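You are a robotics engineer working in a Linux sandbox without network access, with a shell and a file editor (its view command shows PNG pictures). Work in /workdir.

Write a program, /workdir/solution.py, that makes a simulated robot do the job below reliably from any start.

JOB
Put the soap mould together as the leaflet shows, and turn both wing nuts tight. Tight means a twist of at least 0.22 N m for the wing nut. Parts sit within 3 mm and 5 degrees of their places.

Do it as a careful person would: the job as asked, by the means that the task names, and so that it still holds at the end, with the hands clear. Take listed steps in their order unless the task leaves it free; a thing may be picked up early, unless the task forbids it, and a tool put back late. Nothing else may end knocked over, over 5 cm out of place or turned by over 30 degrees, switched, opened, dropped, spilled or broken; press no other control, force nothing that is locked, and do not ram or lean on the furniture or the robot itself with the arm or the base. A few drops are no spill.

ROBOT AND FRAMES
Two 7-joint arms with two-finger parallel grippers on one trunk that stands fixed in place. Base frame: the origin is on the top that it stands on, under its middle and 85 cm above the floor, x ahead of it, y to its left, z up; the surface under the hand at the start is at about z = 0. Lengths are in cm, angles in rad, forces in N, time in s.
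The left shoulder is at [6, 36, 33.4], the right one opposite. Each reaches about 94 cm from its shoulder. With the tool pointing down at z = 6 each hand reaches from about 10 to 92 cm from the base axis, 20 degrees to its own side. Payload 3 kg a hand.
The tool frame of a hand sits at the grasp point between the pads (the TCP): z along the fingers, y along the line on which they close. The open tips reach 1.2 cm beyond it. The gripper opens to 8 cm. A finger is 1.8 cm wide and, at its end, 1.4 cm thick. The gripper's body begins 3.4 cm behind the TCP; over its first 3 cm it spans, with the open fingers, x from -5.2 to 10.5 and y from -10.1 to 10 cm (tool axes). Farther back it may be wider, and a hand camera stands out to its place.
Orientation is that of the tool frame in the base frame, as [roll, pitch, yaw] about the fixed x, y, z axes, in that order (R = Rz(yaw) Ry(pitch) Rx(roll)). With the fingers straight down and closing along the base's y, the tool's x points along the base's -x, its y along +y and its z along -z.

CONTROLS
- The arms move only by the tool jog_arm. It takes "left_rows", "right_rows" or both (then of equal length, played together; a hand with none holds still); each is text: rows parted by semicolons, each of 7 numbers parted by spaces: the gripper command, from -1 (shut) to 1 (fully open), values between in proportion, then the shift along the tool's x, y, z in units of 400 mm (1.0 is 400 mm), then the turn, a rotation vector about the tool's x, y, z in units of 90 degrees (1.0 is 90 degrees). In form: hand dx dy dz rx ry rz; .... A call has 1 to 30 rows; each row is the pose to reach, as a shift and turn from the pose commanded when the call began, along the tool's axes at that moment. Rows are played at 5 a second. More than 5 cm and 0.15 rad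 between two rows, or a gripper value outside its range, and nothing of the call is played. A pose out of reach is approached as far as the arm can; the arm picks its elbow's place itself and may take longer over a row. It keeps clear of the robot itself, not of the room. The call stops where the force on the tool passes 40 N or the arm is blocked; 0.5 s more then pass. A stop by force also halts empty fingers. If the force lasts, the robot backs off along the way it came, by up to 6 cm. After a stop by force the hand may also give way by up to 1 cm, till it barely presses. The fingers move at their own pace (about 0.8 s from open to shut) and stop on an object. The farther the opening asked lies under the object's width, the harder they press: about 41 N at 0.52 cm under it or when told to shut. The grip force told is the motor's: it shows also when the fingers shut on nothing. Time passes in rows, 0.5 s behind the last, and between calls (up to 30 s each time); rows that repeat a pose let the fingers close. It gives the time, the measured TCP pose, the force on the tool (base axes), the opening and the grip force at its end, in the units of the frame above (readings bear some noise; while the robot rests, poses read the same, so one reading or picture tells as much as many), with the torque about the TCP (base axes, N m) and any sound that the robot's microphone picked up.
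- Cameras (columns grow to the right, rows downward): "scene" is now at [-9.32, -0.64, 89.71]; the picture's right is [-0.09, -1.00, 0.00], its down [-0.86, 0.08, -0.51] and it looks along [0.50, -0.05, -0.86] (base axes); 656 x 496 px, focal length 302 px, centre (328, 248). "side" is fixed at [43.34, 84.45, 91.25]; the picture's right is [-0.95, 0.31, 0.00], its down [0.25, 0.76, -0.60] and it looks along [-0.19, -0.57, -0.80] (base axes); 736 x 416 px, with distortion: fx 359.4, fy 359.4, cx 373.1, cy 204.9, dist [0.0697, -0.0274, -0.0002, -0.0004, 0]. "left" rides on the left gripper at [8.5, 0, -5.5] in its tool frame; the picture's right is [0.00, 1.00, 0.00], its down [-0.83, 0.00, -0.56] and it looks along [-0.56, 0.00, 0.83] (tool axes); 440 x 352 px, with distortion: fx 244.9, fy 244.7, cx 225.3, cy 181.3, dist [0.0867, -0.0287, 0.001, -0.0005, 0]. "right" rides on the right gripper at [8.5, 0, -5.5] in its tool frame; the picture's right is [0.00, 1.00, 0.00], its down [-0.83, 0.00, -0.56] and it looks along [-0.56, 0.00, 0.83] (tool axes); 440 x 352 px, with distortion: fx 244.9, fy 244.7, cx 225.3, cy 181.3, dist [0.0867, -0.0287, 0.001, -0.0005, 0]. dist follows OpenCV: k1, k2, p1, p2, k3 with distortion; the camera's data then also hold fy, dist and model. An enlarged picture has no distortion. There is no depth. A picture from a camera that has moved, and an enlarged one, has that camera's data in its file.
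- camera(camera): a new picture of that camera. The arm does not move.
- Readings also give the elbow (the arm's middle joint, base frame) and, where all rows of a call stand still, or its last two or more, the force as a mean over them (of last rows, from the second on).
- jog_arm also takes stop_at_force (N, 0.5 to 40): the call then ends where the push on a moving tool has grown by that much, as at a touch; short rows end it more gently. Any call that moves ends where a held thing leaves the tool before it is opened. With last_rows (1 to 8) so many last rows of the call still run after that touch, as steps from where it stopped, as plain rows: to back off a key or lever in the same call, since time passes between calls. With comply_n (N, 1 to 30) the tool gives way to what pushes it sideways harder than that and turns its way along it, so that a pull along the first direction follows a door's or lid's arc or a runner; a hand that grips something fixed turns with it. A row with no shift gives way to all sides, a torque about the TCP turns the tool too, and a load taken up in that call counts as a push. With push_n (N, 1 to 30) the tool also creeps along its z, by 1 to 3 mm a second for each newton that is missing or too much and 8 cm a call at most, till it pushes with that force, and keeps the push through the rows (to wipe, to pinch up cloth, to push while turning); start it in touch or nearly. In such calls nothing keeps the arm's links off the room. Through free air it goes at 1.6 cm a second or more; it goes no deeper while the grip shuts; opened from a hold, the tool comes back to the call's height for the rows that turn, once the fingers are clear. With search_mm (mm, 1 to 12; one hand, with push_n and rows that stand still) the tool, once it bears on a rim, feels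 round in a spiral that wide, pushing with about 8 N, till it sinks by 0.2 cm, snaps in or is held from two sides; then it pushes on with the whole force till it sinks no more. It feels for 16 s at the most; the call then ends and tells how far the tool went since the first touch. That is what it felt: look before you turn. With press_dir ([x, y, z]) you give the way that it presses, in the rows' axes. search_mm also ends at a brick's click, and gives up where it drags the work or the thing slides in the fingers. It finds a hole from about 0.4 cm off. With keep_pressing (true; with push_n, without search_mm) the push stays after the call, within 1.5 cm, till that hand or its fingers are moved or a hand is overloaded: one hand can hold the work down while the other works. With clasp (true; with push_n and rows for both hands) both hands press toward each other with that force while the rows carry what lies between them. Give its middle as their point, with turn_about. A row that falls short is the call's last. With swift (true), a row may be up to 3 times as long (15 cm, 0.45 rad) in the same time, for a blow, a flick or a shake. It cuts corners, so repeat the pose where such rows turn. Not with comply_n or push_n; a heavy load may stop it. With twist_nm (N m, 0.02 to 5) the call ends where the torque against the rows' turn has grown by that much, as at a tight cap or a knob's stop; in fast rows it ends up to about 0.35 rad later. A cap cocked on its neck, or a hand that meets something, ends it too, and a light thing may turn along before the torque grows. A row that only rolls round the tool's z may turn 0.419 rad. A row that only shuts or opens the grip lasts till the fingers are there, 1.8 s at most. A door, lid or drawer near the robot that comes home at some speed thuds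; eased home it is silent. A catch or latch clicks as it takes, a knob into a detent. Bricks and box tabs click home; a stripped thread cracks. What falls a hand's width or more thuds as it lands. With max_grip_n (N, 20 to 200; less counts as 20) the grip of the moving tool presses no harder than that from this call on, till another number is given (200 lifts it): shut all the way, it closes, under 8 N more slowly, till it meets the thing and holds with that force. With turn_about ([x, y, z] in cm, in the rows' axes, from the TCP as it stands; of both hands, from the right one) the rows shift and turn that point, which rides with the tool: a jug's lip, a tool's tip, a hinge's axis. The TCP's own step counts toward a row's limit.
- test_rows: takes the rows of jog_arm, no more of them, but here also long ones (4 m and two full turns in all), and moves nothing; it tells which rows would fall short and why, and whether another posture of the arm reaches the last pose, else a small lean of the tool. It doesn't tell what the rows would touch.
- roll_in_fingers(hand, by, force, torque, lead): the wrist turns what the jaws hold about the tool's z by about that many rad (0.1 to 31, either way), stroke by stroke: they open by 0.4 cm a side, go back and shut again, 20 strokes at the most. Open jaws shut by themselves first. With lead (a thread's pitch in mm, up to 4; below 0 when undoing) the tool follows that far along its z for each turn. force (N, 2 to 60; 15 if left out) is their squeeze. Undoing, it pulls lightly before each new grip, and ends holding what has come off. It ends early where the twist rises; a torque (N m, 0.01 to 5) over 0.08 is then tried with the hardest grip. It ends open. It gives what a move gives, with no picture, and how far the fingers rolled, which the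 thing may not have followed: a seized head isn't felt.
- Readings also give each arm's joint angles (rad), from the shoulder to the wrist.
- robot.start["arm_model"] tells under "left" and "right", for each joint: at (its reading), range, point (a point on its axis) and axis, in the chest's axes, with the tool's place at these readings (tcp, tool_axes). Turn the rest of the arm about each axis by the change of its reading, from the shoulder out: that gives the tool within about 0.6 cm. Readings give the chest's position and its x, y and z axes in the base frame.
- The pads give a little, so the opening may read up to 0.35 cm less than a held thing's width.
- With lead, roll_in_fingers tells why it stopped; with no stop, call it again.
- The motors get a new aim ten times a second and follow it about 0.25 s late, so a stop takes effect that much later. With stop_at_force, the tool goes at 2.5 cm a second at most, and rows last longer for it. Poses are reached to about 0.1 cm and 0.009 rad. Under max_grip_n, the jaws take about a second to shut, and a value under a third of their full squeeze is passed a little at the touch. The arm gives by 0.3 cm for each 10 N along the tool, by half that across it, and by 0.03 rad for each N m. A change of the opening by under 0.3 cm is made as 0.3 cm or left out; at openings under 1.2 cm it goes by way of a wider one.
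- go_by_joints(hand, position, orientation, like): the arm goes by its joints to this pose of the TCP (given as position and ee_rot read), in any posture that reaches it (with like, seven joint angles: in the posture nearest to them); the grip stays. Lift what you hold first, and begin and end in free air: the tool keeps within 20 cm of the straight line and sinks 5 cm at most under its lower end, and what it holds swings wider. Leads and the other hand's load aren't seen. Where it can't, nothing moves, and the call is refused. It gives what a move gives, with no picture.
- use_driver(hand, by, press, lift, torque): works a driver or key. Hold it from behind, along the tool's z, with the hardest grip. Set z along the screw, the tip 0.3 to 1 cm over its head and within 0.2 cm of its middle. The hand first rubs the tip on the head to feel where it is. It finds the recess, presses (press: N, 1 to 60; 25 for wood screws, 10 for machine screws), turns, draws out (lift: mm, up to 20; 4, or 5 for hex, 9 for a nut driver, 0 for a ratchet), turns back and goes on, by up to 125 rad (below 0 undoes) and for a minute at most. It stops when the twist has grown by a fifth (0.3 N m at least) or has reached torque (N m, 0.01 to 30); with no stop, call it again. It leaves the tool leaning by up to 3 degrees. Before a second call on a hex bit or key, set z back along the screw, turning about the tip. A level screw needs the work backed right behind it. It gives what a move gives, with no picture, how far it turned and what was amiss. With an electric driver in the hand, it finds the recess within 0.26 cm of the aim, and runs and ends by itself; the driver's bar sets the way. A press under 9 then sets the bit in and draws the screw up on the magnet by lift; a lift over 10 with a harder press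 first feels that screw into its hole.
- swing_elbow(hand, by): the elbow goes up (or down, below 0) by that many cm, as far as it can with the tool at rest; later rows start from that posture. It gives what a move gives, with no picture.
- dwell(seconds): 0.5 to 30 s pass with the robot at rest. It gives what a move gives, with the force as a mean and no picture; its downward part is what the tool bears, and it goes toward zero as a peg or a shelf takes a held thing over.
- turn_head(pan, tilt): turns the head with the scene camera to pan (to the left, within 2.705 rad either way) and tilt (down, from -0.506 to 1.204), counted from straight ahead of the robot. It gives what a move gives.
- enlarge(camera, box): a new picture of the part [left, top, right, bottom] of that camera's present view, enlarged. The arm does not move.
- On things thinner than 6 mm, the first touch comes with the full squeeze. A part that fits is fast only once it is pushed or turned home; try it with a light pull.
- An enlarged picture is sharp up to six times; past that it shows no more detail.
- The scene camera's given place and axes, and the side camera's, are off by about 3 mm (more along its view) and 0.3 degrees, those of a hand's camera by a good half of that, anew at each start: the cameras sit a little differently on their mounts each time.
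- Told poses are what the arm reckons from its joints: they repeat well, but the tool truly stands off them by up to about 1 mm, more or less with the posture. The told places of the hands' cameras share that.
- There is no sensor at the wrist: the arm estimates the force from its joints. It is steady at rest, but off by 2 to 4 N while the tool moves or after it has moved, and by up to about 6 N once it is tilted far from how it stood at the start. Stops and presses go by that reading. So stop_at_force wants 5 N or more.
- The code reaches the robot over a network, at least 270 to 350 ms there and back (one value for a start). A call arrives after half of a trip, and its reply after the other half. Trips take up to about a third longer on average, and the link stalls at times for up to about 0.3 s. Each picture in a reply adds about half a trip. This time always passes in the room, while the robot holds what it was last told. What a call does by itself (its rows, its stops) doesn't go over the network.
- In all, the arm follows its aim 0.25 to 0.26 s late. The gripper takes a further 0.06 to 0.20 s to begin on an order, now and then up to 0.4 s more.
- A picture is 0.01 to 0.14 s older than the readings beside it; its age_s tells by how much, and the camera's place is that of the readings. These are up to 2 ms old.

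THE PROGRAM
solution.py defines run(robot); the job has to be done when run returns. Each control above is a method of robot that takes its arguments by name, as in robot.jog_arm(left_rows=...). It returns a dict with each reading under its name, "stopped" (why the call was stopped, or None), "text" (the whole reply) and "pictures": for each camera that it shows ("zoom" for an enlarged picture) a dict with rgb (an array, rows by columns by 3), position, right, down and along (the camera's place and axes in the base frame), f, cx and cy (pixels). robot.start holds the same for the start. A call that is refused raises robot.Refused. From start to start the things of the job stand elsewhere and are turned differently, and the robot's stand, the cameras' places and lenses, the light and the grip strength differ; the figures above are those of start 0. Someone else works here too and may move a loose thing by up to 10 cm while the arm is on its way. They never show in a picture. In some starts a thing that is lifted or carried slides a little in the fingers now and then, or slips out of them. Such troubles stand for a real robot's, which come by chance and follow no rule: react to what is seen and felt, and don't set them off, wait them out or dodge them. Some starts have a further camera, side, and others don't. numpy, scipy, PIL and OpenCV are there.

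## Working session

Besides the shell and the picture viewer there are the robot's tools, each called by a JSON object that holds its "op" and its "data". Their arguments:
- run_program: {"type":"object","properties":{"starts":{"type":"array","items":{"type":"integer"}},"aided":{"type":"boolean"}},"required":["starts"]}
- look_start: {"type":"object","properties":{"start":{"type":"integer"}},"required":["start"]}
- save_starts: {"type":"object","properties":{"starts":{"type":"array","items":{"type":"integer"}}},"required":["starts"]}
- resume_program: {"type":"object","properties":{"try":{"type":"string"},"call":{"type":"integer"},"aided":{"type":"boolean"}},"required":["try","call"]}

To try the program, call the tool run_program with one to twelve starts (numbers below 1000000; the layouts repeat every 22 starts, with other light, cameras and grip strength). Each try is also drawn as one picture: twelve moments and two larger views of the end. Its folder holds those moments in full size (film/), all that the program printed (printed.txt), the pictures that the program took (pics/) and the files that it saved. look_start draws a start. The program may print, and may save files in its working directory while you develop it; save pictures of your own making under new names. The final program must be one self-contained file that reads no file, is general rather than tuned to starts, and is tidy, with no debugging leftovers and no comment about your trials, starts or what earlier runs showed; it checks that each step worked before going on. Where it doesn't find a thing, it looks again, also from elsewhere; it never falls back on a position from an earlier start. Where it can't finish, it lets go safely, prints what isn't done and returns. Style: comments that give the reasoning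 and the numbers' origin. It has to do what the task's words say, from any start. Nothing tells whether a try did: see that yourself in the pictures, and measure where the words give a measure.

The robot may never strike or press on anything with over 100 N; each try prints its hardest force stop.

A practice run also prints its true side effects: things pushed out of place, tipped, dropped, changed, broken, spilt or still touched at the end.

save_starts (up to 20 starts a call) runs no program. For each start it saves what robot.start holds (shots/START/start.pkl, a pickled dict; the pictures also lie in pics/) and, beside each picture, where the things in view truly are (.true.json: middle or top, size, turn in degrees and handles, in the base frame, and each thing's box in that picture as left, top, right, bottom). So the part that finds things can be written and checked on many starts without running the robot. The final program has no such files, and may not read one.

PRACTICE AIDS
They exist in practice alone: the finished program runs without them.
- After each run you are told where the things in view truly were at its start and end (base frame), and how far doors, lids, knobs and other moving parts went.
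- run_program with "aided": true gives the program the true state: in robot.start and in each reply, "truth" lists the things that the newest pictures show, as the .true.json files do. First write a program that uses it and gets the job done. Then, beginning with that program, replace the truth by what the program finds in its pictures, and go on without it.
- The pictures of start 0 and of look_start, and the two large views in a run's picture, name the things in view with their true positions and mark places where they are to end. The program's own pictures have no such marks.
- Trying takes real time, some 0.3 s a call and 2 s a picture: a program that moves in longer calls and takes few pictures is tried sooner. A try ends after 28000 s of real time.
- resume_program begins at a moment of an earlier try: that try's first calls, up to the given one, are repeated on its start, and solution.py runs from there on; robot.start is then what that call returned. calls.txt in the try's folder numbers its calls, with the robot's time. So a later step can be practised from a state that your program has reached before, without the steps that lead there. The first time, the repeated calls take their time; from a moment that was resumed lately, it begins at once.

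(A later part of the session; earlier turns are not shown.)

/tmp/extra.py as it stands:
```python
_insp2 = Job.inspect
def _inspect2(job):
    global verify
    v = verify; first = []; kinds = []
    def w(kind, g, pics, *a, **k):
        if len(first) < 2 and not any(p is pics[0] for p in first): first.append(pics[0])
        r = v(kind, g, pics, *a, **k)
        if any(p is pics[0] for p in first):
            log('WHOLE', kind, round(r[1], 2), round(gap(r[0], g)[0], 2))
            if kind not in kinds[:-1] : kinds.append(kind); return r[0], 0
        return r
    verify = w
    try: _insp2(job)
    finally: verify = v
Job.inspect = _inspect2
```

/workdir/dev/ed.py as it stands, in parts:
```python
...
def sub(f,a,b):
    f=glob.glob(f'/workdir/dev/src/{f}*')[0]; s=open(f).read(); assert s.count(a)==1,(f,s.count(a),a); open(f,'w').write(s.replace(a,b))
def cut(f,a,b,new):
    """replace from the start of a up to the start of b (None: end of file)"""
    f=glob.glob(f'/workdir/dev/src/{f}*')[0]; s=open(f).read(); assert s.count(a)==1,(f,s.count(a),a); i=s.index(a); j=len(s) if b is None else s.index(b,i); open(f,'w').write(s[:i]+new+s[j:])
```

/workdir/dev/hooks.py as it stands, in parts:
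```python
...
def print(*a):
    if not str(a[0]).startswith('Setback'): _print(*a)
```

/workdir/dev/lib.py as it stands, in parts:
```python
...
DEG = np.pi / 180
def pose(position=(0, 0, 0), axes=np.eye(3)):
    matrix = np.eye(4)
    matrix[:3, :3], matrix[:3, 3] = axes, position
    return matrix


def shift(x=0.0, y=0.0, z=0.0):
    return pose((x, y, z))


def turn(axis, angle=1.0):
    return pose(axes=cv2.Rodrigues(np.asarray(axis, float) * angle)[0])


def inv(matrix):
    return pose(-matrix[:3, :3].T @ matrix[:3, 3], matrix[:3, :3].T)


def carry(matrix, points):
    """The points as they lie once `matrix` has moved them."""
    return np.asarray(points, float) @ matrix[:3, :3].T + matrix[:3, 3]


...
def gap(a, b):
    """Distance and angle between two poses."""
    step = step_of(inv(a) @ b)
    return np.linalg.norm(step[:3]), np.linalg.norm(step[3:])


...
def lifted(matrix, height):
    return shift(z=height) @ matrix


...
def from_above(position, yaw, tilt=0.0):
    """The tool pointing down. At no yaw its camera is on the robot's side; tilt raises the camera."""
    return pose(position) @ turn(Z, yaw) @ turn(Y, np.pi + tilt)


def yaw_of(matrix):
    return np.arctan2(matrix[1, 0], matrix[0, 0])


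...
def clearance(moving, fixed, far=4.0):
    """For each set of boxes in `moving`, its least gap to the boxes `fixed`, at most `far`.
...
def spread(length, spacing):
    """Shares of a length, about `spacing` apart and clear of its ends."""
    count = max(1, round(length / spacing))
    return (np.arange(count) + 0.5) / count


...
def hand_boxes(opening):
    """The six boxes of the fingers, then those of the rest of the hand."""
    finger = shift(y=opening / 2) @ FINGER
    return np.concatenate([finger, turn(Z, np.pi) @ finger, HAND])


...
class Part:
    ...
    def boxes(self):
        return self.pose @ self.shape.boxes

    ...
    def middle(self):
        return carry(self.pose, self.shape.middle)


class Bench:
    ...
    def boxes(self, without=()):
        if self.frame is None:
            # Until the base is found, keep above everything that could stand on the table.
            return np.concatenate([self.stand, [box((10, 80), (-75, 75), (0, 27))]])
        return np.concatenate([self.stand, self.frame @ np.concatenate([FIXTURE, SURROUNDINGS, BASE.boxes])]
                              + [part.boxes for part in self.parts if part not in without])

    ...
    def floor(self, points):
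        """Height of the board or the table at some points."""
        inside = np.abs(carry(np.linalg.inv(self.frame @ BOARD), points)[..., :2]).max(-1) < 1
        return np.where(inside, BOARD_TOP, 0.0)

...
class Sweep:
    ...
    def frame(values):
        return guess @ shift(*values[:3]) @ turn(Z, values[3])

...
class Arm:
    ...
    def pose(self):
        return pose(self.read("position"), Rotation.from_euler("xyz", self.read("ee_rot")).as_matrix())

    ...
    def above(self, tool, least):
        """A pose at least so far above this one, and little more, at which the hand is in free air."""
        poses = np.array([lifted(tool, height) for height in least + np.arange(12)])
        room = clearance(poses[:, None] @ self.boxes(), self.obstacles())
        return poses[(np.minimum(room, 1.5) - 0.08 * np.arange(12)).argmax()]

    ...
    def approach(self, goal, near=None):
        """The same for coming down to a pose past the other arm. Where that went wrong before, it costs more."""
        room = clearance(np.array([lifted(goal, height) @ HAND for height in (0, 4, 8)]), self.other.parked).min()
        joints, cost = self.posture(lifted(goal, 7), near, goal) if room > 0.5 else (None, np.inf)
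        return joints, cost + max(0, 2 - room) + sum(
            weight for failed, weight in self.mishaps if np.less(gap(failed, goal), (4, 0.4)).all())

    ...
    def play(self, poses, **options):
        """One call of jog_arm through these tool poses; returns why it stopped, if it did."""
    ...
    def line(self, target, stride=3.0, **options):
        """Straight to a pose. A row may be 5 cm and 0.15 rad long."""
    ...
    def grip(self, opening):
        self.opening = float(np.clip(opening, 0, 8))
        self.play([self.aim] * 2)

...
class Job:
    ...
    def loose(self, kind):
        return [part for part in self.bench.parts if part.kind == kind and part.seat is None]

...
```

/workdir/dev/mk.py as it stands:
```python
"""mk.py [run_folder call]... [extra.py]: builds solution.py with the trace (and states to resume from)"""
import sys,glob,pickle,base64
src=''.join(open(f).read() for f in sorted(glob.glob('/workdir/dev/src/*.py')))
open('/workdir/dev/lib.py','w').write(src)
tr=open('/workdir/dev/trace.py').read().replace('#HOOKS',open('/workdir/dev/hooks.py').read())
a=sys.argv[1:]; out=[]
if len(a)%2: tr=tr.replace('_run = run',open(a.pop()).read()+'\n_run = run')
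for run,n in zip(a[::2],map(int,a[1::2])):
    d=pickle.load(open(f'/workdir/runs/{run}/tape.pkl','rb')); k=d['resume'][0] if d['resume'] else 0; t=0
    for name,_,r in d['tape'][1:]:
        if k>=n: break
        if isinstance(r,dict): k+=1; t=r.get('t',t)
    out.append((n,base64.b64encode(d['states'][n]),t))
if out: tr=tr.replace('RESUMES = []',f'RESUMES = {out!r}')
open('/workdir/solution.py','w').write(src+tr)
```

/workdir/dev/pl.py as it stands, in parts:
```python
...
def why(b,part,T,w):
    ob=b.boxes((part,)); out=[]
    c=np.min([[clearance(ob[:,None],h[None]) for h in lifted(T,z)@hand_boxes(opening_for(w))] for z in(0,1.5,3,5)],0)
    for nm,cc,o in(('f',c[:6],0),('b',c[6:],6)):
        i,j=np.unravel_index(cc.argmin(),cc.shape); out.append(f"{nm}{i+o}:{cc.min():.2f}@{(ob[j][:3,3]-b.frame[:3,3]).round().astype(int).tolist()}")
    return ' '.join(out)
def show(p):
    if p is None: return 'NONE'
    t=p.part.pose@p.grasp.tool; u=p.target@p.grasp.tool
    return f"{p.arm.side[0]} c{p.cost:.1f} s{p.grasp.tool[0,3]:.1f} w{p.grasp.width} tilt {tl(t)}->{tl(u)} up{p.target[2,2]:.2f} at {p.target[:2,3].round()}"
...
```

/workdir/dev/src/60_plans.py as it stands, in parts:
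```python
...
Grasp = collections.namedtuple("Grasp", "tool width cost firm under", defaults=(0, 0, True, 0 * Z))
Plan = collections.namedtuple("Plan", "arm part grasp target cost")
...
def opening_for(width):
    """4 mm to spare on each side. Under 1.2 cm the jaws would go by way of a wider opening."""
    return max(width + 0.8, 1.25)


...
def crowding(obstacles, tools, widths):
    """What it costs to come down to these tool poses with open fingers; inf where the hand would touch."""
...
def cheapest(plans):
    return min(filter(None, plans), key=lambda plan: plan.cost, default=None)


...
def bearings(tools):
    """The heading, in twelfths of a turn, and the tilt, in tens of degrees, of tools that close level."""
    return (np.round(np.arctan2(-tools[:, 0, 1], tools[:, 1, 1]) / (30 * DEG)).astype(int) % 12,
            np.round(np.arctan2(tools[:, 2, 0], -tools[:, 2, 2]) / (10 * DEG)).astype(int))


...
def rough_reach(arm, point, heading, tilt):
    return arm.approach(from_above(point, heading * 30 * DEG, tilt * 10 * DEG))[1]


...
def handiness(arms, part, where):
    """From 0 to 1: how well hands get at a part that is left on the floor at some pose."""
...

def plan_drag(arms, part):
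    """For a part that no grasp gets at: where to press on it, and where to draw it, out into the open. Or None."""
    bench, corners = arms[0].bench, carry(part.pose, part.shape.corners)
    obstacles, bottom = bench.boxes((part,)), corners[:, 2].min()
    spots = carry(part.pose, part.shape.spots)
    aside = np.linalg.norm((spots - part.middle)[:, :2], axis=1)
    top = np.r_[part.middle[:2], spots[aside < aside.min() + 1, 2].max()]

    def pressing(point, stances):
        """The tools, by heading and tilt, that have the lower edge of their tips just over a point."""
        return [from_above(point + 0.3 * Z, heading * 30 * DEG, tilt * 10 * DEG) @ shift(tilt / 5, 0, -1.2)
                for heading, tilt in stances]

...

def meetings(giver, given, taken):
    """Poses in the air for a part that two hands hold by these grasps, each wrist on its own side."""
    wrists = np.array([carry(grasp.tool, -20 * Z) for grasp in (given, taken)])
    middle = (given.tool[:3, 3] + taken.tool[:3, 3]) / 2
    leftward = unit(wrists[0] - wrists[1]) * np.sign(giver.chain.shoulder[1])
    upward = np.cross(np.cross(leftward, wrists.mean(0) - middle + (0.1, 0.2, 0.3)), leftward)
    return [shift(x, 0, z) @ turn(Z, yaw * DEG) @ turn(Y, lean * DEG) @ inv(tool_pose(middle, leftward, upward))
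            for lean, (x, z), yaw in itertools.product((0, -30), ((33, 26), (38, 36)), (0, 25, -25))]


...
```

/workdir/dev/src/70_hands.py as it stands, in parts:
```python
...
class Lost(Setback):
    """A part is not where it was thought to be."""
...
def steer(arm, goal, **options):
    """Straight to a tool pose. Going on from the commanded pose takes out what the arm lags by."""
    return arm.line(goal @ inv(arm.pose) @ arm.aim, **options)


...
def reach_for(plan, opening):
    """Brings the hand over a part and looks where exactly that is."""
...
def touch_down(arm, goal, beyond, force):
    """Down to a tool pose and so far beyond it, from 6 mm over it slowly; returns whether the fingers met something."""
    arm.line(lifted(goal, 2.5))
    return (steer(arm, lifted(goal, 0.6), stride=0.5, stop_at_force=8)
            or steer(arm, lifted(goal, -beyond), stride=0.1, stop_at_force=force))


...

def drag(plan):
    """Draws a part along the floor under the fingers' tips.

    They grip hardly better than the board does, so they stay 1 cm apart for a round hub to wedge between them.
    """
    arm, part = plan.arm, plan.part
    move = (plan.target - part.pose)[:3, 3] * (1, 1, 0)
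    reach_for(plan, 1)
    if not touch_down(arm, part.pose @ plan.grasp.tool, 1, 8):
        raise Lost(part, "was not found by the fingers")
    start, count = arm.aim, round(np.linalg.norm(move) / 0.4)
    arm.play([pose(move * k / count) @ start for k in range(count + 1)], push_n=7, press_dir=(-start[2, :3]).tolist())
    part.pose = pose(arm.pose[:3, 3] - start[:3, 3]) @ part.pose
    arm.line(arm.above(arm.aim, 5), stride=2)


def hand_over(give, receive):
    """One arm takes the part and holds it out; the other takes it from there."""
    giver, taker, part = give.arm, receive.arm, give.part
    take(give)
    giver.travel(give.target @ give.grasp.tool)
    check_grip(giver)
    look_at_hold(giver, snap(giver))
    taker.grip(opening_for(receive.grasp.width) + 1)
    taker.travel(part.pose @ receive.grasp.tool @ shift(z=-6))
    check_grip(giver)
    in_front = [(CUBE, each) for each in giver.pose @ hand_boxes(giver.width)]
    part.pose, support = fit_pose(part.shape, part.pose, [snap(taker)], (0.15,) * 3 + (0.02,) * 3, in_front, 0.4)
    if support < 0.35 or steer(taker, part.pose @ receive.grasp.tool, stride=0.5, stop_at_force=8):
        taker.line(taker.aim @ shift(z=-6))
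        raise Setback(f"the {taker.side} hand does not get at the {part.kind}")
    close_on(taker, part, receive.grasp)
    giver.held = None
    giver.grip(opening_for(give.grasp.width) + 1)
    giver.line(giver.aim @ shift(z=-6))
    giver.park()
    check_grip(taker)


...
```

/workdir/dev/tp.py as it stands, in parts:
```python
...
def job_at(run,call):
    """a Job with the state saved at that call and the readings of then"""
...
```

View /workdir/runs/038_start89/film.png

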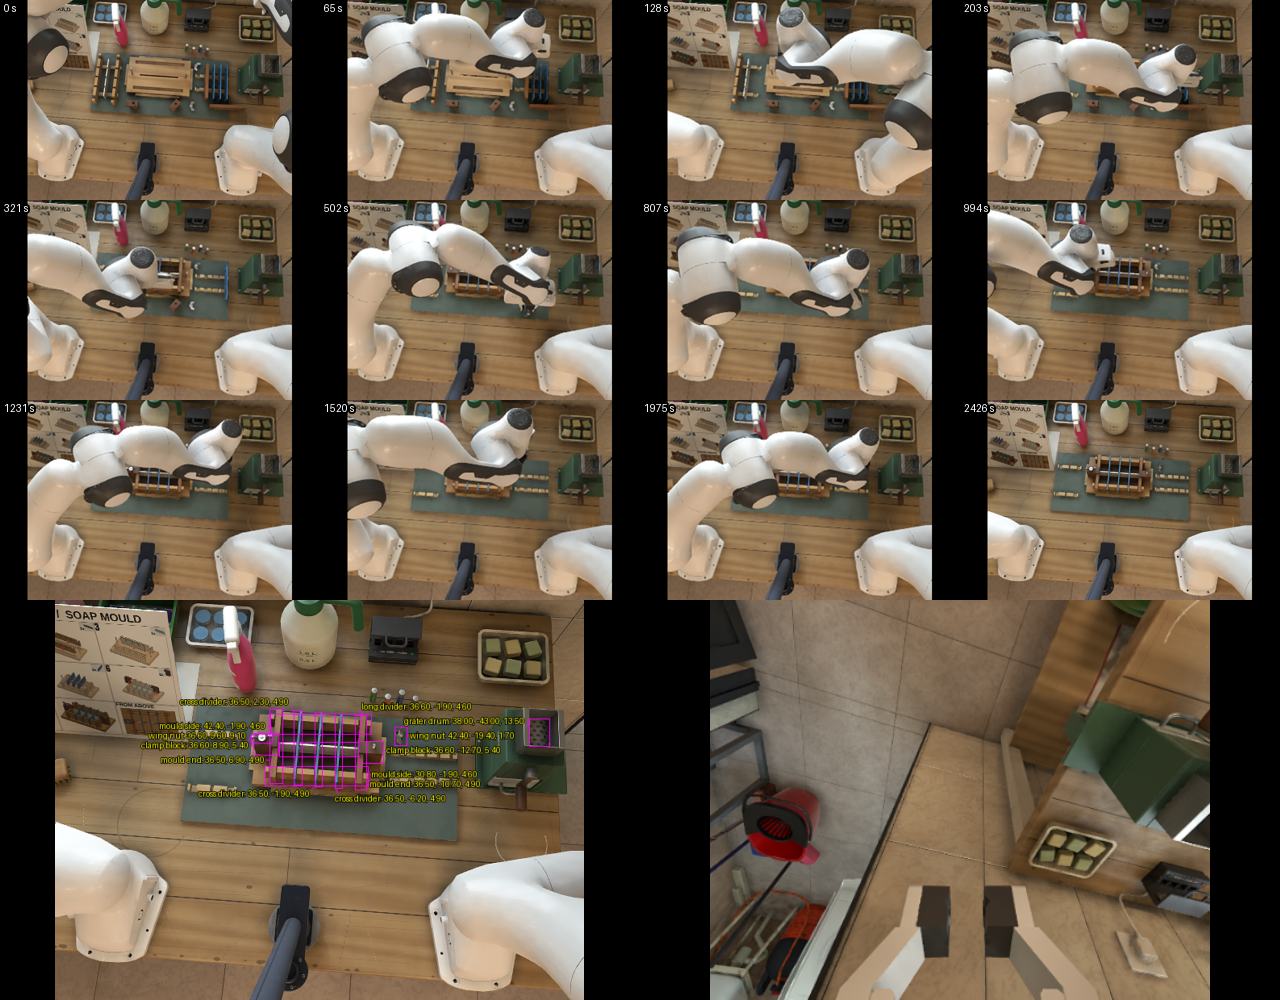

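```bash
cd /workdir
cat > /tmp/edit.py <<'EOF'
from ed import *
cut('60','def plan_drag(arms, part):','def meetings(','''def ways_to_catch(arms, part):
    """Plans, as yet without a target, to get the fingers' tips onto a part: to press on it, or to nip a nut's hub."""
    spots, stances = carry(part.pose, part.shape.spots), list(itertools.product(range(12), range(-3, 4)))
    aside = np.linalg.norm((spots - part.middle)[:, :2], axis=1)
    # Fingers that only press hold hardly better than the board does. A hub is 2 cm across its corners.
    holds = [(np.r_[part.middle[:2], spots[aside < aside.min() + 1, 2].max()], 0, 5)]
    holds += [(carry(part.pose, 0.6 * Z), 2, 0)] if part.kind == "wing nut" else []
    # The raised wing of a lying nut gives way by 6 mm.
    obstacles, plans = np.concatenate([arms[0].bench.boxes((part,)), lifted(part.boxes, -0.6)]), []
    for point, width, effort in holds:
        # The lower edge of the tips is 3 mm over the point.
        tools = [from_above(point + 0.3 * Z, heading * 30 * DEG, tilt * 15 * DEG) @ shift(0.3 * tilt, 0, -1.2)
                 for heading, tilt in stances]
        costs = crowding(obstacles, tools, [width] * len(tools)) + [effort + 0.75 * abs(tilt) for _, tilt in stances]
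        found = [Plan(arm, part, Grasp(inv(part.pose) @ tool, width), None, cost + arm.approach(tool)[1])
                 for tool, cost in zip(tools, costs) if cost < np.inf for arm in arms]
        plans += sorted((plan for plan in found if plan.cost < np.inf), key=lambda plan: plan.cost)[:16]
    return plans


def plan_drag(arms, part):
    """For a part that no grasp gets at: how to catch it, and where to draw it, out into the open. Or None."""
    bench, corners, starts, plans = arms[0].bench, carry(part.pose, part.shape.corners), ways_to_catch(arms, part), []
    if not starts:
        return None
    obstacles, bottom = bench.boxes((part,)), corners[:, 2].min()
    tools = np.array([part.pose @ start.grasp.tool for start in starts])
    stances = list(zip(*bearings(tools)))

    def room(move):
        """How far the moved part is from the things that rise above what it lies on."""
        rising = obstacles[:, 2, 3] + np.abs(obstacles[:, 2, :3]).sum(1) > bottom + move[2] + 0.3
        return clearance(pose(move) @ part.boxes, obstacles[rising], 1.5)

    for length, bearing in itertools.product((3, 6, 10), np.arange(12) * 30 * DEG):
        move = carry(turn(Z, bearing), length * X)
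        if min(room(share * move) for share in spread(length, 0.7)) < min(room(0 * move), 0.2) - 0.05:
            continue
        crowded = np.max([crowding(obstacles, pose(share * move) @ tools, [start.grasp.width for start in starts])
                          for share in (*spread(length, 2.5), 1)], 0)
        move[2] = min(0, bench.floor(corners + move).min() - bottom)
        target, end = pose(move) @ part.pose, tuple((part.middle + move + Z).round())
        plan = cheapest(start._replace(target=target, cost=start.cost + more + rough_reach(start.arm, end, *stance))
                        for start, stance, more in zip(starts, stances, crowded) if more < np.inf)
        if plan and plan.cost < np.inf:
            # Best is where it can be taken; next best, on toward the open ground beside the racks.
            to_go = min(np.linalg.norm(carry(bench.frame, (-15, y, 0)) - part.middle - move) for y in (-19, 19))
            been = sum(gap(target, each)[0] < 2 for each in part.visited)
            plans.append(plan._replace(cost=plan.cost + 0.1 * length + 0.3 * to_go + 3 * been
                                       - 2 * room(move) - 12 * handiness(arms, part, target)))
    return cheapest(plans)


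''')
cut('70','def drag(plan):','def hand_over(','''def drag(plan):
    """Draws a part along the floor, between the fingers' tips or under them."""
    arm, part, width = plan.arm, plan.part, plan.grasp.width
    move = (plan.target - part.pose)[:3, 3]
    level = move * (1, 1, 0)
    reach_for(plan, opening_for(width) if width else 0)
    goal = part.pose @ plan.grasp.tool
    if width:
        touch_down(arm, goal, 0.4, 8)
        arm.grip(0)
        steer(arm, lifted(goal, 0.1))
        steer(arm, pose(level) @ lifted(goal, 0.1), stride=0.4, stop_at_force=10)
        kept = arm.width > 0.15
        arm.grip(opening_for(width))
    else:
        if not touch_down(arm, goal, 1, 8):
            raise Lost(part, "was not found by the fingers")
        start, count = arm.aim, round(np.linalg.norm(level) / 0.4)
        arm.play([pose(level * k / count) @ start for k in range(count + 1)],
                 push_n=7, press_dir=(-start[2, :3]).tolist())
        kept = arm.pose[2, 3] > start[2, 3] + move[2] - 0.7  # fingers that have slid off it sink to the floor
    if not kept:
        raise Lost(part, "got away from the fingers")
    part.pose = pose((arm.pose - goal)[:3, 3] * (1, 1, 0) + move - level) @ part.pose
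    arm.line(arm.above(arm.aim, 5), stride=2)


''')
EOF
PYTHONPATH=dev python /tmp/edit.py && cat dev/ed.py && cat > dev/t1.py <<'EOF'
from tp import *
from pl import show
import time
for run,call in(('037_start89',482),('037_start89',697),('038_start89',570),('037_start89',318),('037_start93',594),('036_start86',414),('036_start104',432),('034_start61',401),('034_start61',413),('034_start60',430),('033_start36',380)):
  try: job=job_at(run,call)
  except KeyError: print(run,call,'no state'); continue
  arms=job.arms
  for part in job.loose('wing nut'):
        t=time.time(); d=plan_drag(arms,part)
        print(run,call,(part.middle-job.bench.frame[:3,3]).round(1),part.pose[2,:3].round(2),f'yaw {yaw_of(part.pose)/DEG:.0f}','drag',show(d),d and ((d.target-part.pose)[:3,3].round(1),round(yaw_of(part.pose@d.grasp.tool)/DEG)),f'{time.time()-t:.1f}s',flush=True)
EOF
dev/py dev/t1.py
```

```text
import glob
def sub(f,a,b):
    f=glob.glob(f'/workdir/dev/src/{f}*')[0]; s=open(f).read(); assert s.count(a)==1,(f,s.count(a),a); open(f,'w').write(s.replace(a,b))
def cut(f,a,b,new):
    """replace from the start of a up to the start of b (None: end of file)"""
    f=glob.glob(f'/workdir/dev/src/{f}*')[0]; s=open(f).read(); assert s.count(a)==1,(f,s.count(a),a); i=s.index(a); j=len(s) if b is None else s.index(b,i); open(f,'w').write(s[:i]+new+s[j:])
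037_start89 482 [  6.  -16.2   1.7] [-0.28  0.96  0.  ] yaw -23 drag l c-1.6 s-0.6 w0 tilt 0->0 up0.00 at [ 43. -23.] (array([ 0., -6.,  0.]), 90) 1.6s
037_start89 482 [-12.8  21.5   2. ] [0. 0. 1.] yaw 136 drag r c-13.0 s0.0 w2 tilt 0->0 up1.00 at [22. 17.] (array([-1.5, -2.6,  0. ]), 0) 7.2s
037_start89 697 [  6.  -16.2   1.7] [-0.28  0.96  0.  ] yaw -23 drag l c-1.6 s-0.6 w0 tilt 0->0 up0.00 at [ 43. -23.] (array([ 0., -6.,  0.]), 90) 1.3s
038_start89 570 no state
037_start89 318 no state
037_start93 594 [-17.7 -23.7   0.9] [-0.28  0.96  0.  ] yaw 172 drag l c-8.9 s-0.5 w2 tilt 30->30 up0.00 at [ 14. -18.] (array([-5. ,  8.7,  0. ]), 180) 4.4s
036_start86 414 [-17.6 -24.6   0.6] [-0.29  0.95 -0.05] yaw -168 drag l c-7.3 s-0.6 w2 tilt 30->30 up-0.05 at [ 11. -12.] (array([-3. ,  5.2,  0. ]), 180) 5.7s
036_start104 432 [-17.4 -10.8   1. ] [0.01 0.98 0.18] yaw 83 drag l c-10.0 s0.0 w2 tilt 30->30 up0.18 at [ 10. -13.] (array([-3. , -5.2,  0. ]), -180) 5.1s
034_start61 401 [-17.6 -19.7   1. ] [ 0.01  0.49 -0.87] yaw -94 drag l c-12.1 s0.0 w2 tilt 0->0 up-0.87 at [ 17. -20.] (array([-2.6,  1.5,  0. ]), 30) 3.8s
034_start61 413 [-19.6 -18.3   1.1] [ 0.02  0.01 -1.  ] yaw -94 drag l c-11.5 s0.0 w2 tilt 30->30 up-1.00 at [ 17. -23.] (array([ 0., -3.,  0.]), 180) 5.5s
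034_start60 430 [-20.5 -15.7   0.8] [0.26 0.97 0.  ] yaw 86 drag l c-9.4 s0.4 w2 tilt 15->15 up0.00 at [ 10. -15.] (array([ 0., -3.,  0.]), -90) 5.6s
033_start36 380 [-18.  -17.    0.8] [ 0.    0.83 -0.56] yaw -68 drag l c-11.7 s0.0 w2 tilt 0->0 up-0.56 at [ 17. -20.] (array([-2.6, -1.5,  0. ]), 30) 7.0s
```

```bash
cd /workdir && cat > dev/t2.py <<'EOF'
from tp import *
from pl import show,why
job=job_at('037_start89',697); b=job.bench; part=job.loose('wing nut')[0]; arms=job.arms
point=carry(part.pose,0.6*Z); print(point-b.frame[:3,3], b.frame[:3,3])
for heading in (2,3,4,8,9,10):
  for tilt in range(-3,4):
    T=from_above(point + 0.3 * Z, heading * 30 * DEG, tilt * 15 * DEG) @ shift(0.3 * tilt, 0, -1.2)
    print(heading,tilt,why(b,part,T,2),'self %.2f'%clearance((T@hand_boxes(2.8))[None],lifted(part.boxes,-.6))[0],[round(float(a.approach(T)[1]),1) for a in arms])
EOF
dev/py dev/t2.py
```

```text
[  6.19 -15.79   1.75] [36.77 -1.8  -0.05]
2 -3 f0:-0.25@[0, 0, 1] b11:-2.70@[1, -42, 11] self 0.22 [0.8, inf]
2 -2 f0:-0.28@[0, 0, 1] b6:-1.52@[0, -11, 5] self 0.07 [0.7, inf]
2 -1 f0:-0.28@[0, 0, 1] b6:-1.75@[0, -11, 5] self 0.02 [0.9, inf]
2 0 f0:-0.25@[0, 0, 1] b6:-2.06@[0, -11, 6] self 0.18 [0.5, 0.5]
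2 1 f0:-0.41@[0, 0, 1] b6:-2.40@[0, -11, 6] self 0.22 [0.2, 0.0]
2 2 f0:-0.40@[0, 0, 1] b6:-2.73@[0, -9, 8] self 0.21 [0.0, 0.0]
2 3 f0:-0.25@[0, 0, 1] b11:-4.14@[29, 10, 13] self 0.22 [0.8, 0.1]
3 -3 f0:0.72@[0, 0, 1] b11:-3.28@[1, -42, 11] self 0.18 [0.4, 1.4]
3 -2 f0:0.42@[0, 0, 1] b6:-0.51@[14, -16, 3] self 0.03 [0.5, 0.6]
3 -1 f0:0.11@[0, 0, 1] b6:0.28@[14, -16, 3] self 0.02 [0.6, 0.5]
3 0 f0:0.37@[0, 0, 1] b7:0.15@[6, 0, 5] self 0.18 [0.5, 0.5]
3 1 f0:0.56@[0, 0, 1] b7:-1.38@[6, 0, 5] self 0.02 [0.3, 0.9]
3 2 f0:0.68@[0, 0, 1] b6:-2.53@[0, -11, 5] self 0.03 [0.1, 0.2]
3 3 f0:0.72@[0, 0, 1] b6:-3.86@[0, -11, 5] self 0.18 [0.0, 0.2]
4 -3 f4:0.35@[14, -16, 3] b6:-1.36@[14, -16, 3] self 0.39 [0.1, inf]
4 -2 f3:0.02@[0, 0, 1] b6:-0.51@[14, -16, 3] self 0.35 [0.2, 0.0]
4 -1 f3:0.00@[0, 0, 1] b6:0.28@[14, -16, 3] self 0.32 [0.4, 0.0]
4 0 f3:0.26@[0, 0, 1] b7:0.15@[6, 0, 5] self 0.18 [0.5, 0.0]
4 1 f3:0.35@[0, 0, 1] b7:-0.60@[0, -9, 5] self 0.05 [0.4, 0.2]
4 2 f3:0.38@[0, 0, 1] b7:-1.97@[0, -9, 5] self 0.16 [0.3, 0.9]
4 3 f3:0.36@[0, 0, 1] b7:-3.41@[0, -9, 5] self 0.39 [0.1, 1.1]
8 -3 f3:-0.25@[0, 0, 1] b11:-4.14@[29, 10, 13] self 0.22 [1.9, 0.1]
8 -2 f3:-0.40@[0, 0, 1] b6:-2.73@[0, -9, 8] self 0.21 [0.4, 0.0]
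8 -1 f3:-0.41@[0, 0, 1] b6:-2.40@[0, -11, 6] self 0.22 [0.6, 0.0]
8 0 f3:-0.25@[0, 0, 1] b6:-2.06@[0, -11, 6] self 0.18 [1.5, 0.0]
8 1 f3:-0.28@[0, 0, 1] b6:-1.75@[0, -11, 5] self 0.02 [0.9, 0.0]
8 2 f3:-0.28@[0, 0, 1] b6:-1.52@[0, -11, 5] self 0.07 [0.7, 0.0]
8 3 f3:-0.25@[0, 0, 1] b11:-2.70@[1, -42, 11] self 0.22 [0.8, 0.0]
9 -3 f3:0.72@[0, 0, 1] b6:-3.86@[0, -11, 5] self 0.18 [0.7, 0.2]
9 -2 f3:0.68@[0, 0, 1] b6:-2.53@[0, -11, 5] self 0.03 [1.3, 0.2]
9 -1 f3:0.56@[0, 0, 1] b8:-2.29@[6, 0, 5] self 0.02 [inf, 0.1]
9 0 f3:0.37@[0, 0, 1] b6:0.23@[0, -11, 5] self 0.18 [1.0, 0.0]
9 1 f3:0.11@[0, 0, 1] b6:0.28@[14, -16, 3] self 0.02 [0.6, 0.0]
9 2 f3:0.42@[0, 0, 1] b6:-0.51@[14, -16, 3] self 0.03 [0.5, 0.0]
9 3 f3:0.72@[0, 0, 1] b11:-3.28@[1, -42, 11] self 0.18 [0.4, 0.1]
10 -3 f0:0.36@[0, 0, 1] b8:-3.08@[0, 0, 1] self 0.39 [inf, 1.1]
10 -2 f0:0.38@[0, 0, 1] b8:-2.50@[0, 0, 5] self 0.16 [inf, 0.8]
10 -1 f0:0.35@[0, 0, 1] b8:-2.13@[0, 0, 5] self 0.05 [inf, 0.2]
10 0 f0:0.26@[0, 0, 1] b8:-0.59@[0, -9, 8] self 0.18 [0.5, 0.0]
10 1 f0:0.00@[0, 0, 1] b6:0.28@[14, -16, 3] self 0.32 [0.4, 0.0]
10 2 f0:0.02@[0, 0, 1] b6:-0.51@[14, -16, 3] self 0.35 [0.2, 0.0]
10 3 f1:0.35@[14, -16, 3] b6:-1.36@[14, -16, 3] self 0.39 [0.1, inf]
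```

```bash
cd /workdir && ls runs/038_start89/pics | sed -n '1,400p' | tr '\n' ' ' | cut -c1-900; grep -E "^ *(54[4-9]|56[0-9]|570) " runs/038_start89/log.txt | cut -c1-160
```

```text
1002_zoom.json 1002_zoom.png 1004_zoom.json 1004_zoom.png 1006_zoom.json 1006_zoom.png 1008_zoom.json 1008_zoom.png 1010_zoom.json 1010_zoom.png 1011_zoom.json 1011_zoom.png 1012_zoom.json 1012_zoom.png 1013_zoom.json 1013_zoom.png 1015_zoom.json 1015_zoom.png 1017_zoom.json 1017_zoom.png 1020_zoom.json 1020_zoom.png 1028_zoom.json 1028_zoom.png 1030_zoom.json 1030_zoom.png 1032_zoom.json 1032_zoom.png 1034_zoom.json 1034_zoom.png 1036_zoom.json 1036_zoom.png 1037_zoom.json 1037_zoom.png 1038_zoom.json 1038_zoom.png 1039_zoom.json 1039_zoom.png 1041_zoom.json 1041_zoom.png 1043_zoom.json 1043_zoom.png 1046_zoom.json 1046_zoom.png 1053_zoom.json 1053_zoom.png 1055_zoom.json 1055_zoom.png 1057_zoom.json 1057_zoom.png 1059_zoom.json 1059_zoom.png 1061_zoom.json 1061_zoom.png 1062_zoom.json 1062_zoom.png 1063_zoom.json 1063_zoom.png 1064_zoom.json 1064_zoom.png 1066_zoom.json 1066_zoom.png 1
 544 1098.2   fit_pose -> MOULD 0.71 [-0.25 -0.07  0.05] r[ 0.  -0.   0.1] moved [-0.25 -0.07  0.05  0.04 -0.02  0.14] 0.1s
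 544 1098.2   fit_pose -> MOULD 0.72 [-0.25 -0.06  0.06] r[ 0.1 -0.   0.2] moved [-0.25 -0.06  0.06  0.08 -0.03  0.17] 0.1s
 544 1098.2   fit_pose -> MOULD 0.72 [-0.25 -0.05  0.06] r[ 0.1 -0.   0.2] moved [-0.25 -0.05  0.06  0.11 -0.05  0.19] 0.1s
 544 1098.2   fit_pose -> wing nut 0.61 [-0.25 11.39  8.06] r[-0.1  0.  95.6] moved [ 0.01 -0.04 -0.11 -0.07  0.11  1.41] 0.0s
 544 1098.2   fit_pose -> wing nut 0.59 [-0.26 11.38  8.05] r[-0.3 -0.1 84.9] moved [ 0.01 -0.02 -0.13 -0.31 -0.    5.72] 0.0s
 544 1098.2   fit_pose -> wing nut 0.50 [-0.29 11.38  8.08] r[ -0.4   0.1 105.3] moved [ 0.    0.   -0.09 -0.38  0.14 -3.81] 0.0s
 544 1098.2   fit_pose -> wing nut 0.42 [-0.29 11.37  8.93] r[-0.4 -0.1 95.4] moved [-0.   -0.    0.16 -0.4  -0.07  1.18] 0.0s
 544 1098.2   fit_pose -> wing nut 0.39 [-0.27 11.38  8.88] r[ 0.   0.  80.7] moved [ 0.   -0.02  0.1   0.05  0.1   1.51] 0.0s
 544 1098.2   fit_pose -> wing nut 0.35 [-0.32 11.37  8.96] r[ -0.2  -0.1 105.5] moved [-0.    0.03  0.19 -0.15  0.   -3.66] 0.0s
 544 1098.2 fit_next STATE wing nut [  0.   -11.45   8.7 ]
 544 1098.2   plan_detour -> NONE 7.0s
 544 1098.2   plan_drag -> c-6.6 1.3s
 544 1098.2   drag left wing nut c-6.6 at[-0.63  2.21  1.04] w0.00 tilt 0->0 from [  6.47 -15.21   1.75] r[ 90.   16.  -22.6] to [  6.49 -21.21   1.75] r[ 90.  
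 545 1109.2     . jog l [36.58  9.73 13.13] F [ 0.4  0.8 -1. ] M [-0.18  0.2  -0.04] w 0.91   
 546 1110.6     . go_ l [33.94  5.85 19.93] F [-0.2 -1.4  0.3] M [ 0.16  0.28 -0.07] w 0.91   
 547 1113.0     . go_ l [ 42.78 -18.03   8.98] F [ 0.4  1.4 -0.6] M [-0.15  0.25 -0.15] w 0.91   
 548 1113.0     fit_pose -> wing nut 0.67 [  6.63 -15.15   1.75] r[ 90.   15.9 -23.5] moved [ 0.12  0.03 -0.12  0.24 -0.88  0.1 ] 0.0s
 549 1114.8     . jog l [ 42.94 -17.98   6.52] F [0.  1.  0.5] M [-0.09  0.05 -0.06] w 0.91   
 560 1137.9   . go_ l [40.5  -7.47 19.27] F [ 0.6 -1.3  0.6] M [0.01 0.28 0.03] w 0.91   
 561 1137.9   recognise wing nut [ 36.73 -13.25   9.69]
 561 1137.9   recognise -> 0.25 [  4.54 -12.96   7.  ] r[102.6  54.1 -81.8] 0.9s
 562 1141.6   . go_ l [34.96 -3.02 40.68] F [ 0.4 -1.5 -0.6] M [ 0.1   0.38 -0.09] w 0.91   
 566 1141.6   sightings wing nut
 566 1141.6   sightings -> [([43.1, -18.9, -0.1], 0.5), ([50.8, -5.8, 0.9], 0.48), ([37.4, 26.2, 2.8], 0.43), ([46.2, -5.1, 4.7], 0.41), ([51.1, 8.1, 0.8], 0.31
 567 1150.0   . go_ l [ 42.79 -18.75  11.68] F [-0.5 -0.4  0.9] M [ 0.    0.11 -0.12] w 0.91   
 569 1153.7   . go_ l [ 43.11 -18.64  11.67] F [ 0.6 -0.2  1.3] M [ 0.03  0.28 -0.02] w 0.91   
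 570 1153.7   recognise wing nut [ 43.01 -18.9    0.96]
 570 1153.7   recognise -> 0.76 [  6.26 -16.17   2.2 ] r[123.5   0.4 -16.6] 0.9s
 570 1153.7   plan_detour -> NONE 4.7s
 570 1153.7   plan_drag -> c-7.6 2.1s
 570 1153.7   drag left wing nut c-7.6 at[-0.    2.22 -0.41] w0.00 tilt 0->0 from [  6.25 -16.16   2.27] r[123.   -0.  -16.6] to [  6.27 -22.16   2.27] r[123.  
```

```bash
cd /workdir && cat > /tmp/edit.py <<'EOF'
from ed import *
sub('60','itertools.product(range(12), range(-3, 4)))\n    aside','itertools.product(range(12), range(-4, 5)))\n    aside')
sub('60','tilt * 15 * DEG) @ shift(0.3 * tilt, 0, -1.2)','tilt * 10 * DEG) @ shift(tilt / 5, 0, -1.2)')
sub('60','[effort + 0.75 * abs(tilt) for','[effort + abs(tilt) / 2 for')
EOF
PYTHONPATH=dev python /tmp/edit.py && dev/py dev/t1.py && python dev/mk.py 038_start89 544 037_start89 469 && grep STATE runs/038_start89/log.txt | head -12 | cut -c1-70
```

```text
037_start89 482 [  6.  -16.2   1.7] [-0.28  0.96  0.  ] yaw -23 drag l c-4.0 s-0.4 w2 tilt -10->-10 up0.00 at [ 43. -23.] (array([ 0., -6.,  0.]), -60) 1.4s
037_start89 482 [-12.8  21.5   2. ] [0. 0. 1.] yaw 136 drag r c-13.0 s0.0 w2 tilt 0->0 up1.00 at [22. 17.] (array([-1.5, -2.6,  0. ]), 0) 7.8s
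037_start89 697 [  6.  -16.2   1.7] [-0.28  0.96  0.  ] yaw -23 drag l c-4.0 s-0.4 w2 tilt -10->-10 up0.00 at [ 43. -23.] (array([ 0., -6.,  0.]), -60) 1.1s
038_start89 570 no state
037_start89 318 no state
037_start93 594 [-17.7 -23.7   0.9] [-0.28  0.96  0.  ] yaw 172 drag l c-8.9 s-0.5 w2 tilt -20->-20 up0.00 at [ 14. -18.] (array([-5. ,  8.7,  0. ]), 0) 4.2s
036_start86 414 [-17.6 -24.6   0.6] [-0.29  0.95 -0.05] yaw -168 drag l c-7.3 s-0.6 w2 tilt 30->30 up-0.05 at [ 11. -12.] (array([-3. ,  5.2,  0. ]), 180) 5.2s
036_start104 432 [-17.4 -10.8   1. ] [0.01 0.98 0.18] yaw 83 drag l c-10.0 s0.0 w2 tilt 30->30 up0.18 at [ 10. -13.] (array([-3. , -5.2,  0. ]), -180) 5.6s
034_start61 401 [-17.6 -19.7   1. ] [ 0.01  0.49 -0.87] yaw -94 drag l c-12.1 s0.0 w2 tilt 0->0 up-0.87 at [ 17. -20.] (array([-2.6,  1.5,  0. ]), 30) 3.7s
034_start61 413 [-19.6 -18.3   1.1] [ 0.02  0.01 -1.  ] yaw -94 drag l c-11.5 s0.0 w2 tilt 30->30 up-1.00 at [ 17. -23.] (array([ 0., -3.,  0.]), 180) 5.0s
034_start60 430 [-20.5 -15.7   0.8] [0.26 0.97 0.  ] yaw 86 drag l c-9.7 s0.5 w2 tilt 40->40 up0.00 at [ 10. -15.] (array([ 0., -3.,  0.]), -150) 5.4s
033_start36 380 [-18.  -17.    0.8] [ 0.    0.83 -0.56] yaw -68 drag l c-11.7 s0.0 w2 tilt 0->0 up-0.56 at [ 17. -20.] (array([-2.6, -1.5,  0. ]), 30) 6.8s
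 354    0.0 fit_next STATE wing nut [ 0.   11.45  8.7 ]
 362  711.9 fit_next STATE wing nut [ 0.   11.45  8.7 ]
 397  790.5 fit_next STATE wing nut [ 0.   11.45  8.7 ]
 413  832.5 fit_next STATE wing nut [ 0.   11.45  8.7 ]
 449  913.6 fit_next STATE wing nut [ 0.   11.45  8.7 ]
 470  946.2 tighten STATE wing nut
 544 1098.2 fit_next STATE wing nut [  0.   -11.45   8.7 ]
 557 1131.4 fit_next STATE wing nut [  0.   -11.45   8.7 ]
 582 1183.2 fit_next STATE wing nut [  0.   -11.45   8.7 ]
 607 1235.9 fit_next STATE wing nut [  0.   -11.45   8.7 ]
 638 1298.3 fit_next STATE wing nut [  0.   -11.45   8.7 ]
 663 1349.5 fit_next STATE wing nut [  0.   -11.45   8.7 ]
```

```bash
cd /workdir && cat dev/trace.py | head -120; cat dev/hooks.py; ls dev/*.py | tr '\n' ' '
```

```text
# ---------------- dev only ----------------
import pickle as _pk, time as _tm, traceback as _tb, base64 as _b64
np.set_printoptions(suppress=True, precision=2, linewidth=200)
_LOG = []; _TAPE = []; _STATES = {}; _N = [0]; _D = [0]; _TRUTH = [None]; _T = [0]; _JOB = [None]
RESUMES = []
def log(*a):
    _LOG.append(f"{_N[0]:4d} {_T[0]:6.1f} " + "  " * _D[0] + " ".join(str(x) for x in a))
class _Rec:
    def __init__(s, r): s._r = r; s.start = r.start; s.Refused = r.Refused
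    def __getattr__(s, name):
        def call(**k):
            try: rep = getattr(s._r, name)(**k)
            except s.Refused as e:
                log('REFUSED', name, e); _TAPE.append((name, k, str(e))); raise
            _N[0] += 1; _T[0] = rep.get('t', _T[0])
            if rep.get('truth'): _TRUTH[0] = rep['truth']
            c = dict(rep)
            if c.get('pictures'): c['pictures'] = {n: dict(p, rgb=cv2.imencode('.png', np.ascontiguousarray(p['rgb']))[1]) for n, p in c['pictures'].items()}
            _TAPE.append((name, k, c))
            if name not in ('enlarge', 'camera', 'test_rows'):
                side = k.get('hand') or ('left' if 'left_rows' in k else 'right')
                o = {a: (np.round(b, 2).tolist() if not isinstance(b, str) else b) for a, b in k.items() if a not in ('left_rows', 'right_rows', 'hand', 'position', 'orientation', 'like')}
                extra = [l for l in rep['text'].split('\n') if any(w in l.lower() for w in ('sound', 'microphone', 'felt', 'sank', 'search'))]
                log('.', name[:3], side[0], np.array(rep[side + '_position']), 'F', np.array(rep[side + '_wrist_force']), 'M', np.array(rep[side + '_torque']), 'w', rep[side + '_gripper_width'], o or '', (rep['stopped'] or '')[:90].replace('the force on the tool changed by as much as was asked','TOUCH'), extra or '')
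            return rep
        return call
def _p(T):
    J = _JOB[0]
    if J is not None and J.bench.frame is not None: T = inv(J.bench.frame) @ T
    return f"{T[:3,3]} r{Rotation.from_matrix(T[:3,:3]).as_euler('xyz',degrees=True).round(1)}"
def _wrap(name, before=None, after=None, owner=None):
    f = getattr(owner, name) if owner else globals()[name]
    def g(*a, **k):
        if before: log(name, before(*a, **k))
        _D[0] += bool(before); t0 = _tm.process_time()
        try: r = f(*a, **k)
        finally: _D[0] -= bool(before)
        if after: log(name, '->', after(r, *a, **k), f'{_tm.process_time()-t0:.1f}s')
        return r
    setattr(owner, name, g) if owner else globals().__setitem__(name, g)
def _tl(T): return round(np.arctan2(T[2, 0], -T[2, 2]) / DEG)
def _plan(p, *a, **k):
    if p is None: return 'NONE'
    return f"{p.arm.side} {p.part.kind} c{p.cost:.1f} at{p.grasp.tool[:3,3]} w{p.grasp.width:.2f} tilt {_tl(p.part.pose@p.grasp.tool)}->{_tl(p.target@p.grasp.tool)} from {_p(p.part.pose)} to {_p(p.target)}"
def _state(job):
    return _pk.dumps(dict(frame=job.bench.frame, parts=[{k: v for k, v in p.__dict__.items() if k != 'shape'} for p in job.bench.parts],
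        arms={a.side: dict(mount=a.mount, wood=a.wood, aim=a.aim, opening=a.opening) for a in job.arms}))
def _restore(job, s):
    s = _pk.loads(s); job.bench.frame = s['frame']; job.bench.parts = []
    for d in s['parts']:
        p = Part(d['kind'], d['pose']); p.__dict__.update(d); job.bench.parts.append(p)
    for a in job.arms: a.__dict__.update(s['arms'][a.side])
def _mark(job, *a):
    if not any(arm.held for arm in job.arms): _STATES[_N[0]] = _state(job)
    return 'STATE ' + ' '.join(x if isinstance(x, str) else getattr(x, 'kind', None) or str(x[:3, 3]) for x in a)
_FITS = []; _PICS = {}; _KEEP = []; _SEATS = {}
def _conv(x):
    if isinstance(x, Picture):
        if not hasattr(x, 'no'): x.no = len(_PICS); _PICS[x.no] = cv2.imencode('.jpg', x.rgb.round().astype(np.uint8), [cv2.IMWRITE_JPEG_QUALITY, 98, cv2.IMWRITE_JPEG_SAMPLING_FACTOR, cv2.IMWRITE_JPEG_SAMPLING_FACTOR_444])[1]
        return dict(PIC=x.no, v={k: (v if k != 'fingers' else [f for _, f in v]) for k, v in x.__dict__.items() if k != 'rgb'})
    if isinstance(x, Shape):
        return dict(SHAPE=([n for n in SHAPES if SHAPES[n] is x] + [n for n, v in globals().items() if v is x] + [_SEATS.get(id(x))])[0])
    if isinstance(x, Bench): return dict(BENCH=(x.frame, x.stand, [{k: v for k, v in p.__dict__.items() if k != 'shape'} for p in x.parts]))
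    if isinstance(x, (list, tuple)): return [_conv(y) for y in x]
    return x
def _record(name):
    f = globals()[name]
    def g(*a, **k):
        c = _conv(a) if not _Q[0] else None
        r = f(*a, **k)
        if c is not None: _FITS.append((_N[0], name, c, {n: _conv(v) for n, v in k.items()}, _conv(r), _TRUTH[0]))
        return r
    globals()[name] = g
_assembly = assembly
def assembly(seats):
    s = _assembly(seats); _SEATS[id(s)] = seats; return s
#HOOKS
_run = run
def run(robot):
    _TAPE.append(('start', {}, robot.start))
    init = Job.__init__; RESUME = min(RESUMES, key=lambda r: abs(r[2] - robot.start.get('t', 0))) if RESUMES and robot.start.get('t', 1) > 0.5 else None
    if RESUME:
        robot.start['pictures'] = {c: robot.camera(camera=c)['pictures'][c] for c in ('left', 'right')}
        RESUME = (RESUME[0] + 2,) + RESUME[1:]
    def _init(job, r):
        init(job, r); _JOB[0] = job
        if RESUME:
            _N[0] = RESUME[0]; _restore(job, _b64.b64decode(RESUME[1])); job.survey = lambda: None
    Job.__init__ = _init
    try: _run(_Rec(robot))
    except Exception: log(_tb.format_exc()); print(_tb.format_exc()[-600:])
    finally:
        open('log.txt', 'w').write('\n'.join(_LOG) + '\n')
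        _pk.dump(dict(tape=_TAPE, states=_STATES, fits=_FITS, pics=_PICS, resume=RESUME), open('tape.pkl', 'wb'))
        print('calls', _N[0], 't', _T[0], 'cpu', round(_tm.process_time()), 'MB', __import__('resource').getrusage(0).ru_maxrss // 1024)
_Q = [0]
def _quiet(name):
    f = globals()[name]
    def g(*a, **k):
        _Q[0] += 1
        try: return f(*a, **k)
        finally: _Q[0] -= 1
    globals()[name] = g
_quiet('recognise'); _quiet('verify'); _quiet('sightings')
for _n in ('recognise', 'sightings', 'verify', 'fit_pose'): _record(_n)
_wrap('recognise', lambda kind, pics, point, b: f"{kind} {point}", lambda r, *a: f"{r[1]:.2f} {_p(r[0])}")
_wrap('sightings', lambda kind, *a, **k: kind, lambda r, *a, **k: [(w[:3, 3].round(1).tolist(), round(float(s), 2)) for w, s in r[:5]])
_wrap('take', _plan)
for _n in ('put_in', 'set_down'): _wrap(_n, lambda arm, t: _p(t))
_wrap('hand_over', lambda a, b: _plan(a) + ' => ' + _plan(b))
_wrap('check_seat', lambda *a: '', lambda r, arm, part, t: 'ok')
_wrap('tighten', lambda arms, nut: _mark(_JOB[0], nut))
_wrap('spin', None, lambda r, arm, angle, *a, **k: f"{angle/DEG:.0f}: roll {arm.roll/DEG:.0f} {str(r)[:70]}" if k or r else '#')
_wrap('calibrate', lambda arm, *a: arm.side, lambda r, arm, *a: f"{arm.bench.frame[:3,3]} {yaw_of(arm.bench.frame)/DEG:.2f} {step_of(arm.mount)*[1,1,1,57,57,57]}")
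_wrap('put_back', lambda arm: '')
_wrap('lower', None, lambda r, *a, **k: f"{r:.2f}")
_wrap('look_at_hold', None, lambda r, arm, *a, **k: f"{step_of(arm.grasp.tool @ arm.hold)*[1,1,1,57,57,57]}")
_wrap('fit_pose', None, lambda r, shape, guess, *a, **k: f"{([n for n in SHAPES if SHAPES[n] is shape]+['MOULD'])[0]} {r[1]:.2f} {_p(r[0])} moved {step_of(inv(guess)@r[0])*[1,1,1,57,57,57]}" if not _Q[0] else '#')
_wrap('fit_next', _mark, None, Job)
_wrap('recover', lambda j, s: f"SETBACK {s}", None, Job)
_log0 = log
def log(*a):
    if not any((isinstance(x, str) and x == '#') for x in a): _log0(*a)
_wrap('route', None, lambda r, *a, **k: '#' if r else 'NONE', Arm)
_insp = Job.inspect
def _inspect(job):
    global verify
    v = verify; out = []
    def w(kind, g, *a, **k):
        r = v(kind, g, *a, **k); out.append(f"{kind[:5]} {r[1]:.2f}/{gap(r[0], g)[0]:.2f}"); return r
    verify = w
    try: _insp(job)
    finally: verify = v; log('INSPECT', ' '.join(out))
Job.inspect = _inspect
_wrap('drag', _plan)
for _n in ('plan_detour', 'plan_drag'): _wrap(_n, None, lambda r, *a: 'NONE' if r is None else f'c{r.cost:.1f}')
_print = print
def print(*a):
    if not str(a[0]).startswith('Setback'): _print(*a)
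dev/ds.py dev/e1.py dev/ed.py dev/h1.py dev/hooks.py dev/lib.py dev/m.py dev/m1.py dev/m2.py dev/m3.py dev/m4.py dev/m5.py dev/m6.py dev/m7.py dev/mc.py dev/mk.py dev/mock0.py dev/p1.py dev/p2.py dev/pl.py dev/q1.py dev/q2.py dev/q3.py dev/q4.py dev/r1.py dev/r2.py dev/r3.py dev/r4.py dev/show.py dev/t1.py dev/t2.py dev/tile.py dev/tp.py dev/trace.py dev/u.py dev/x0.py dev/x1.py 
```

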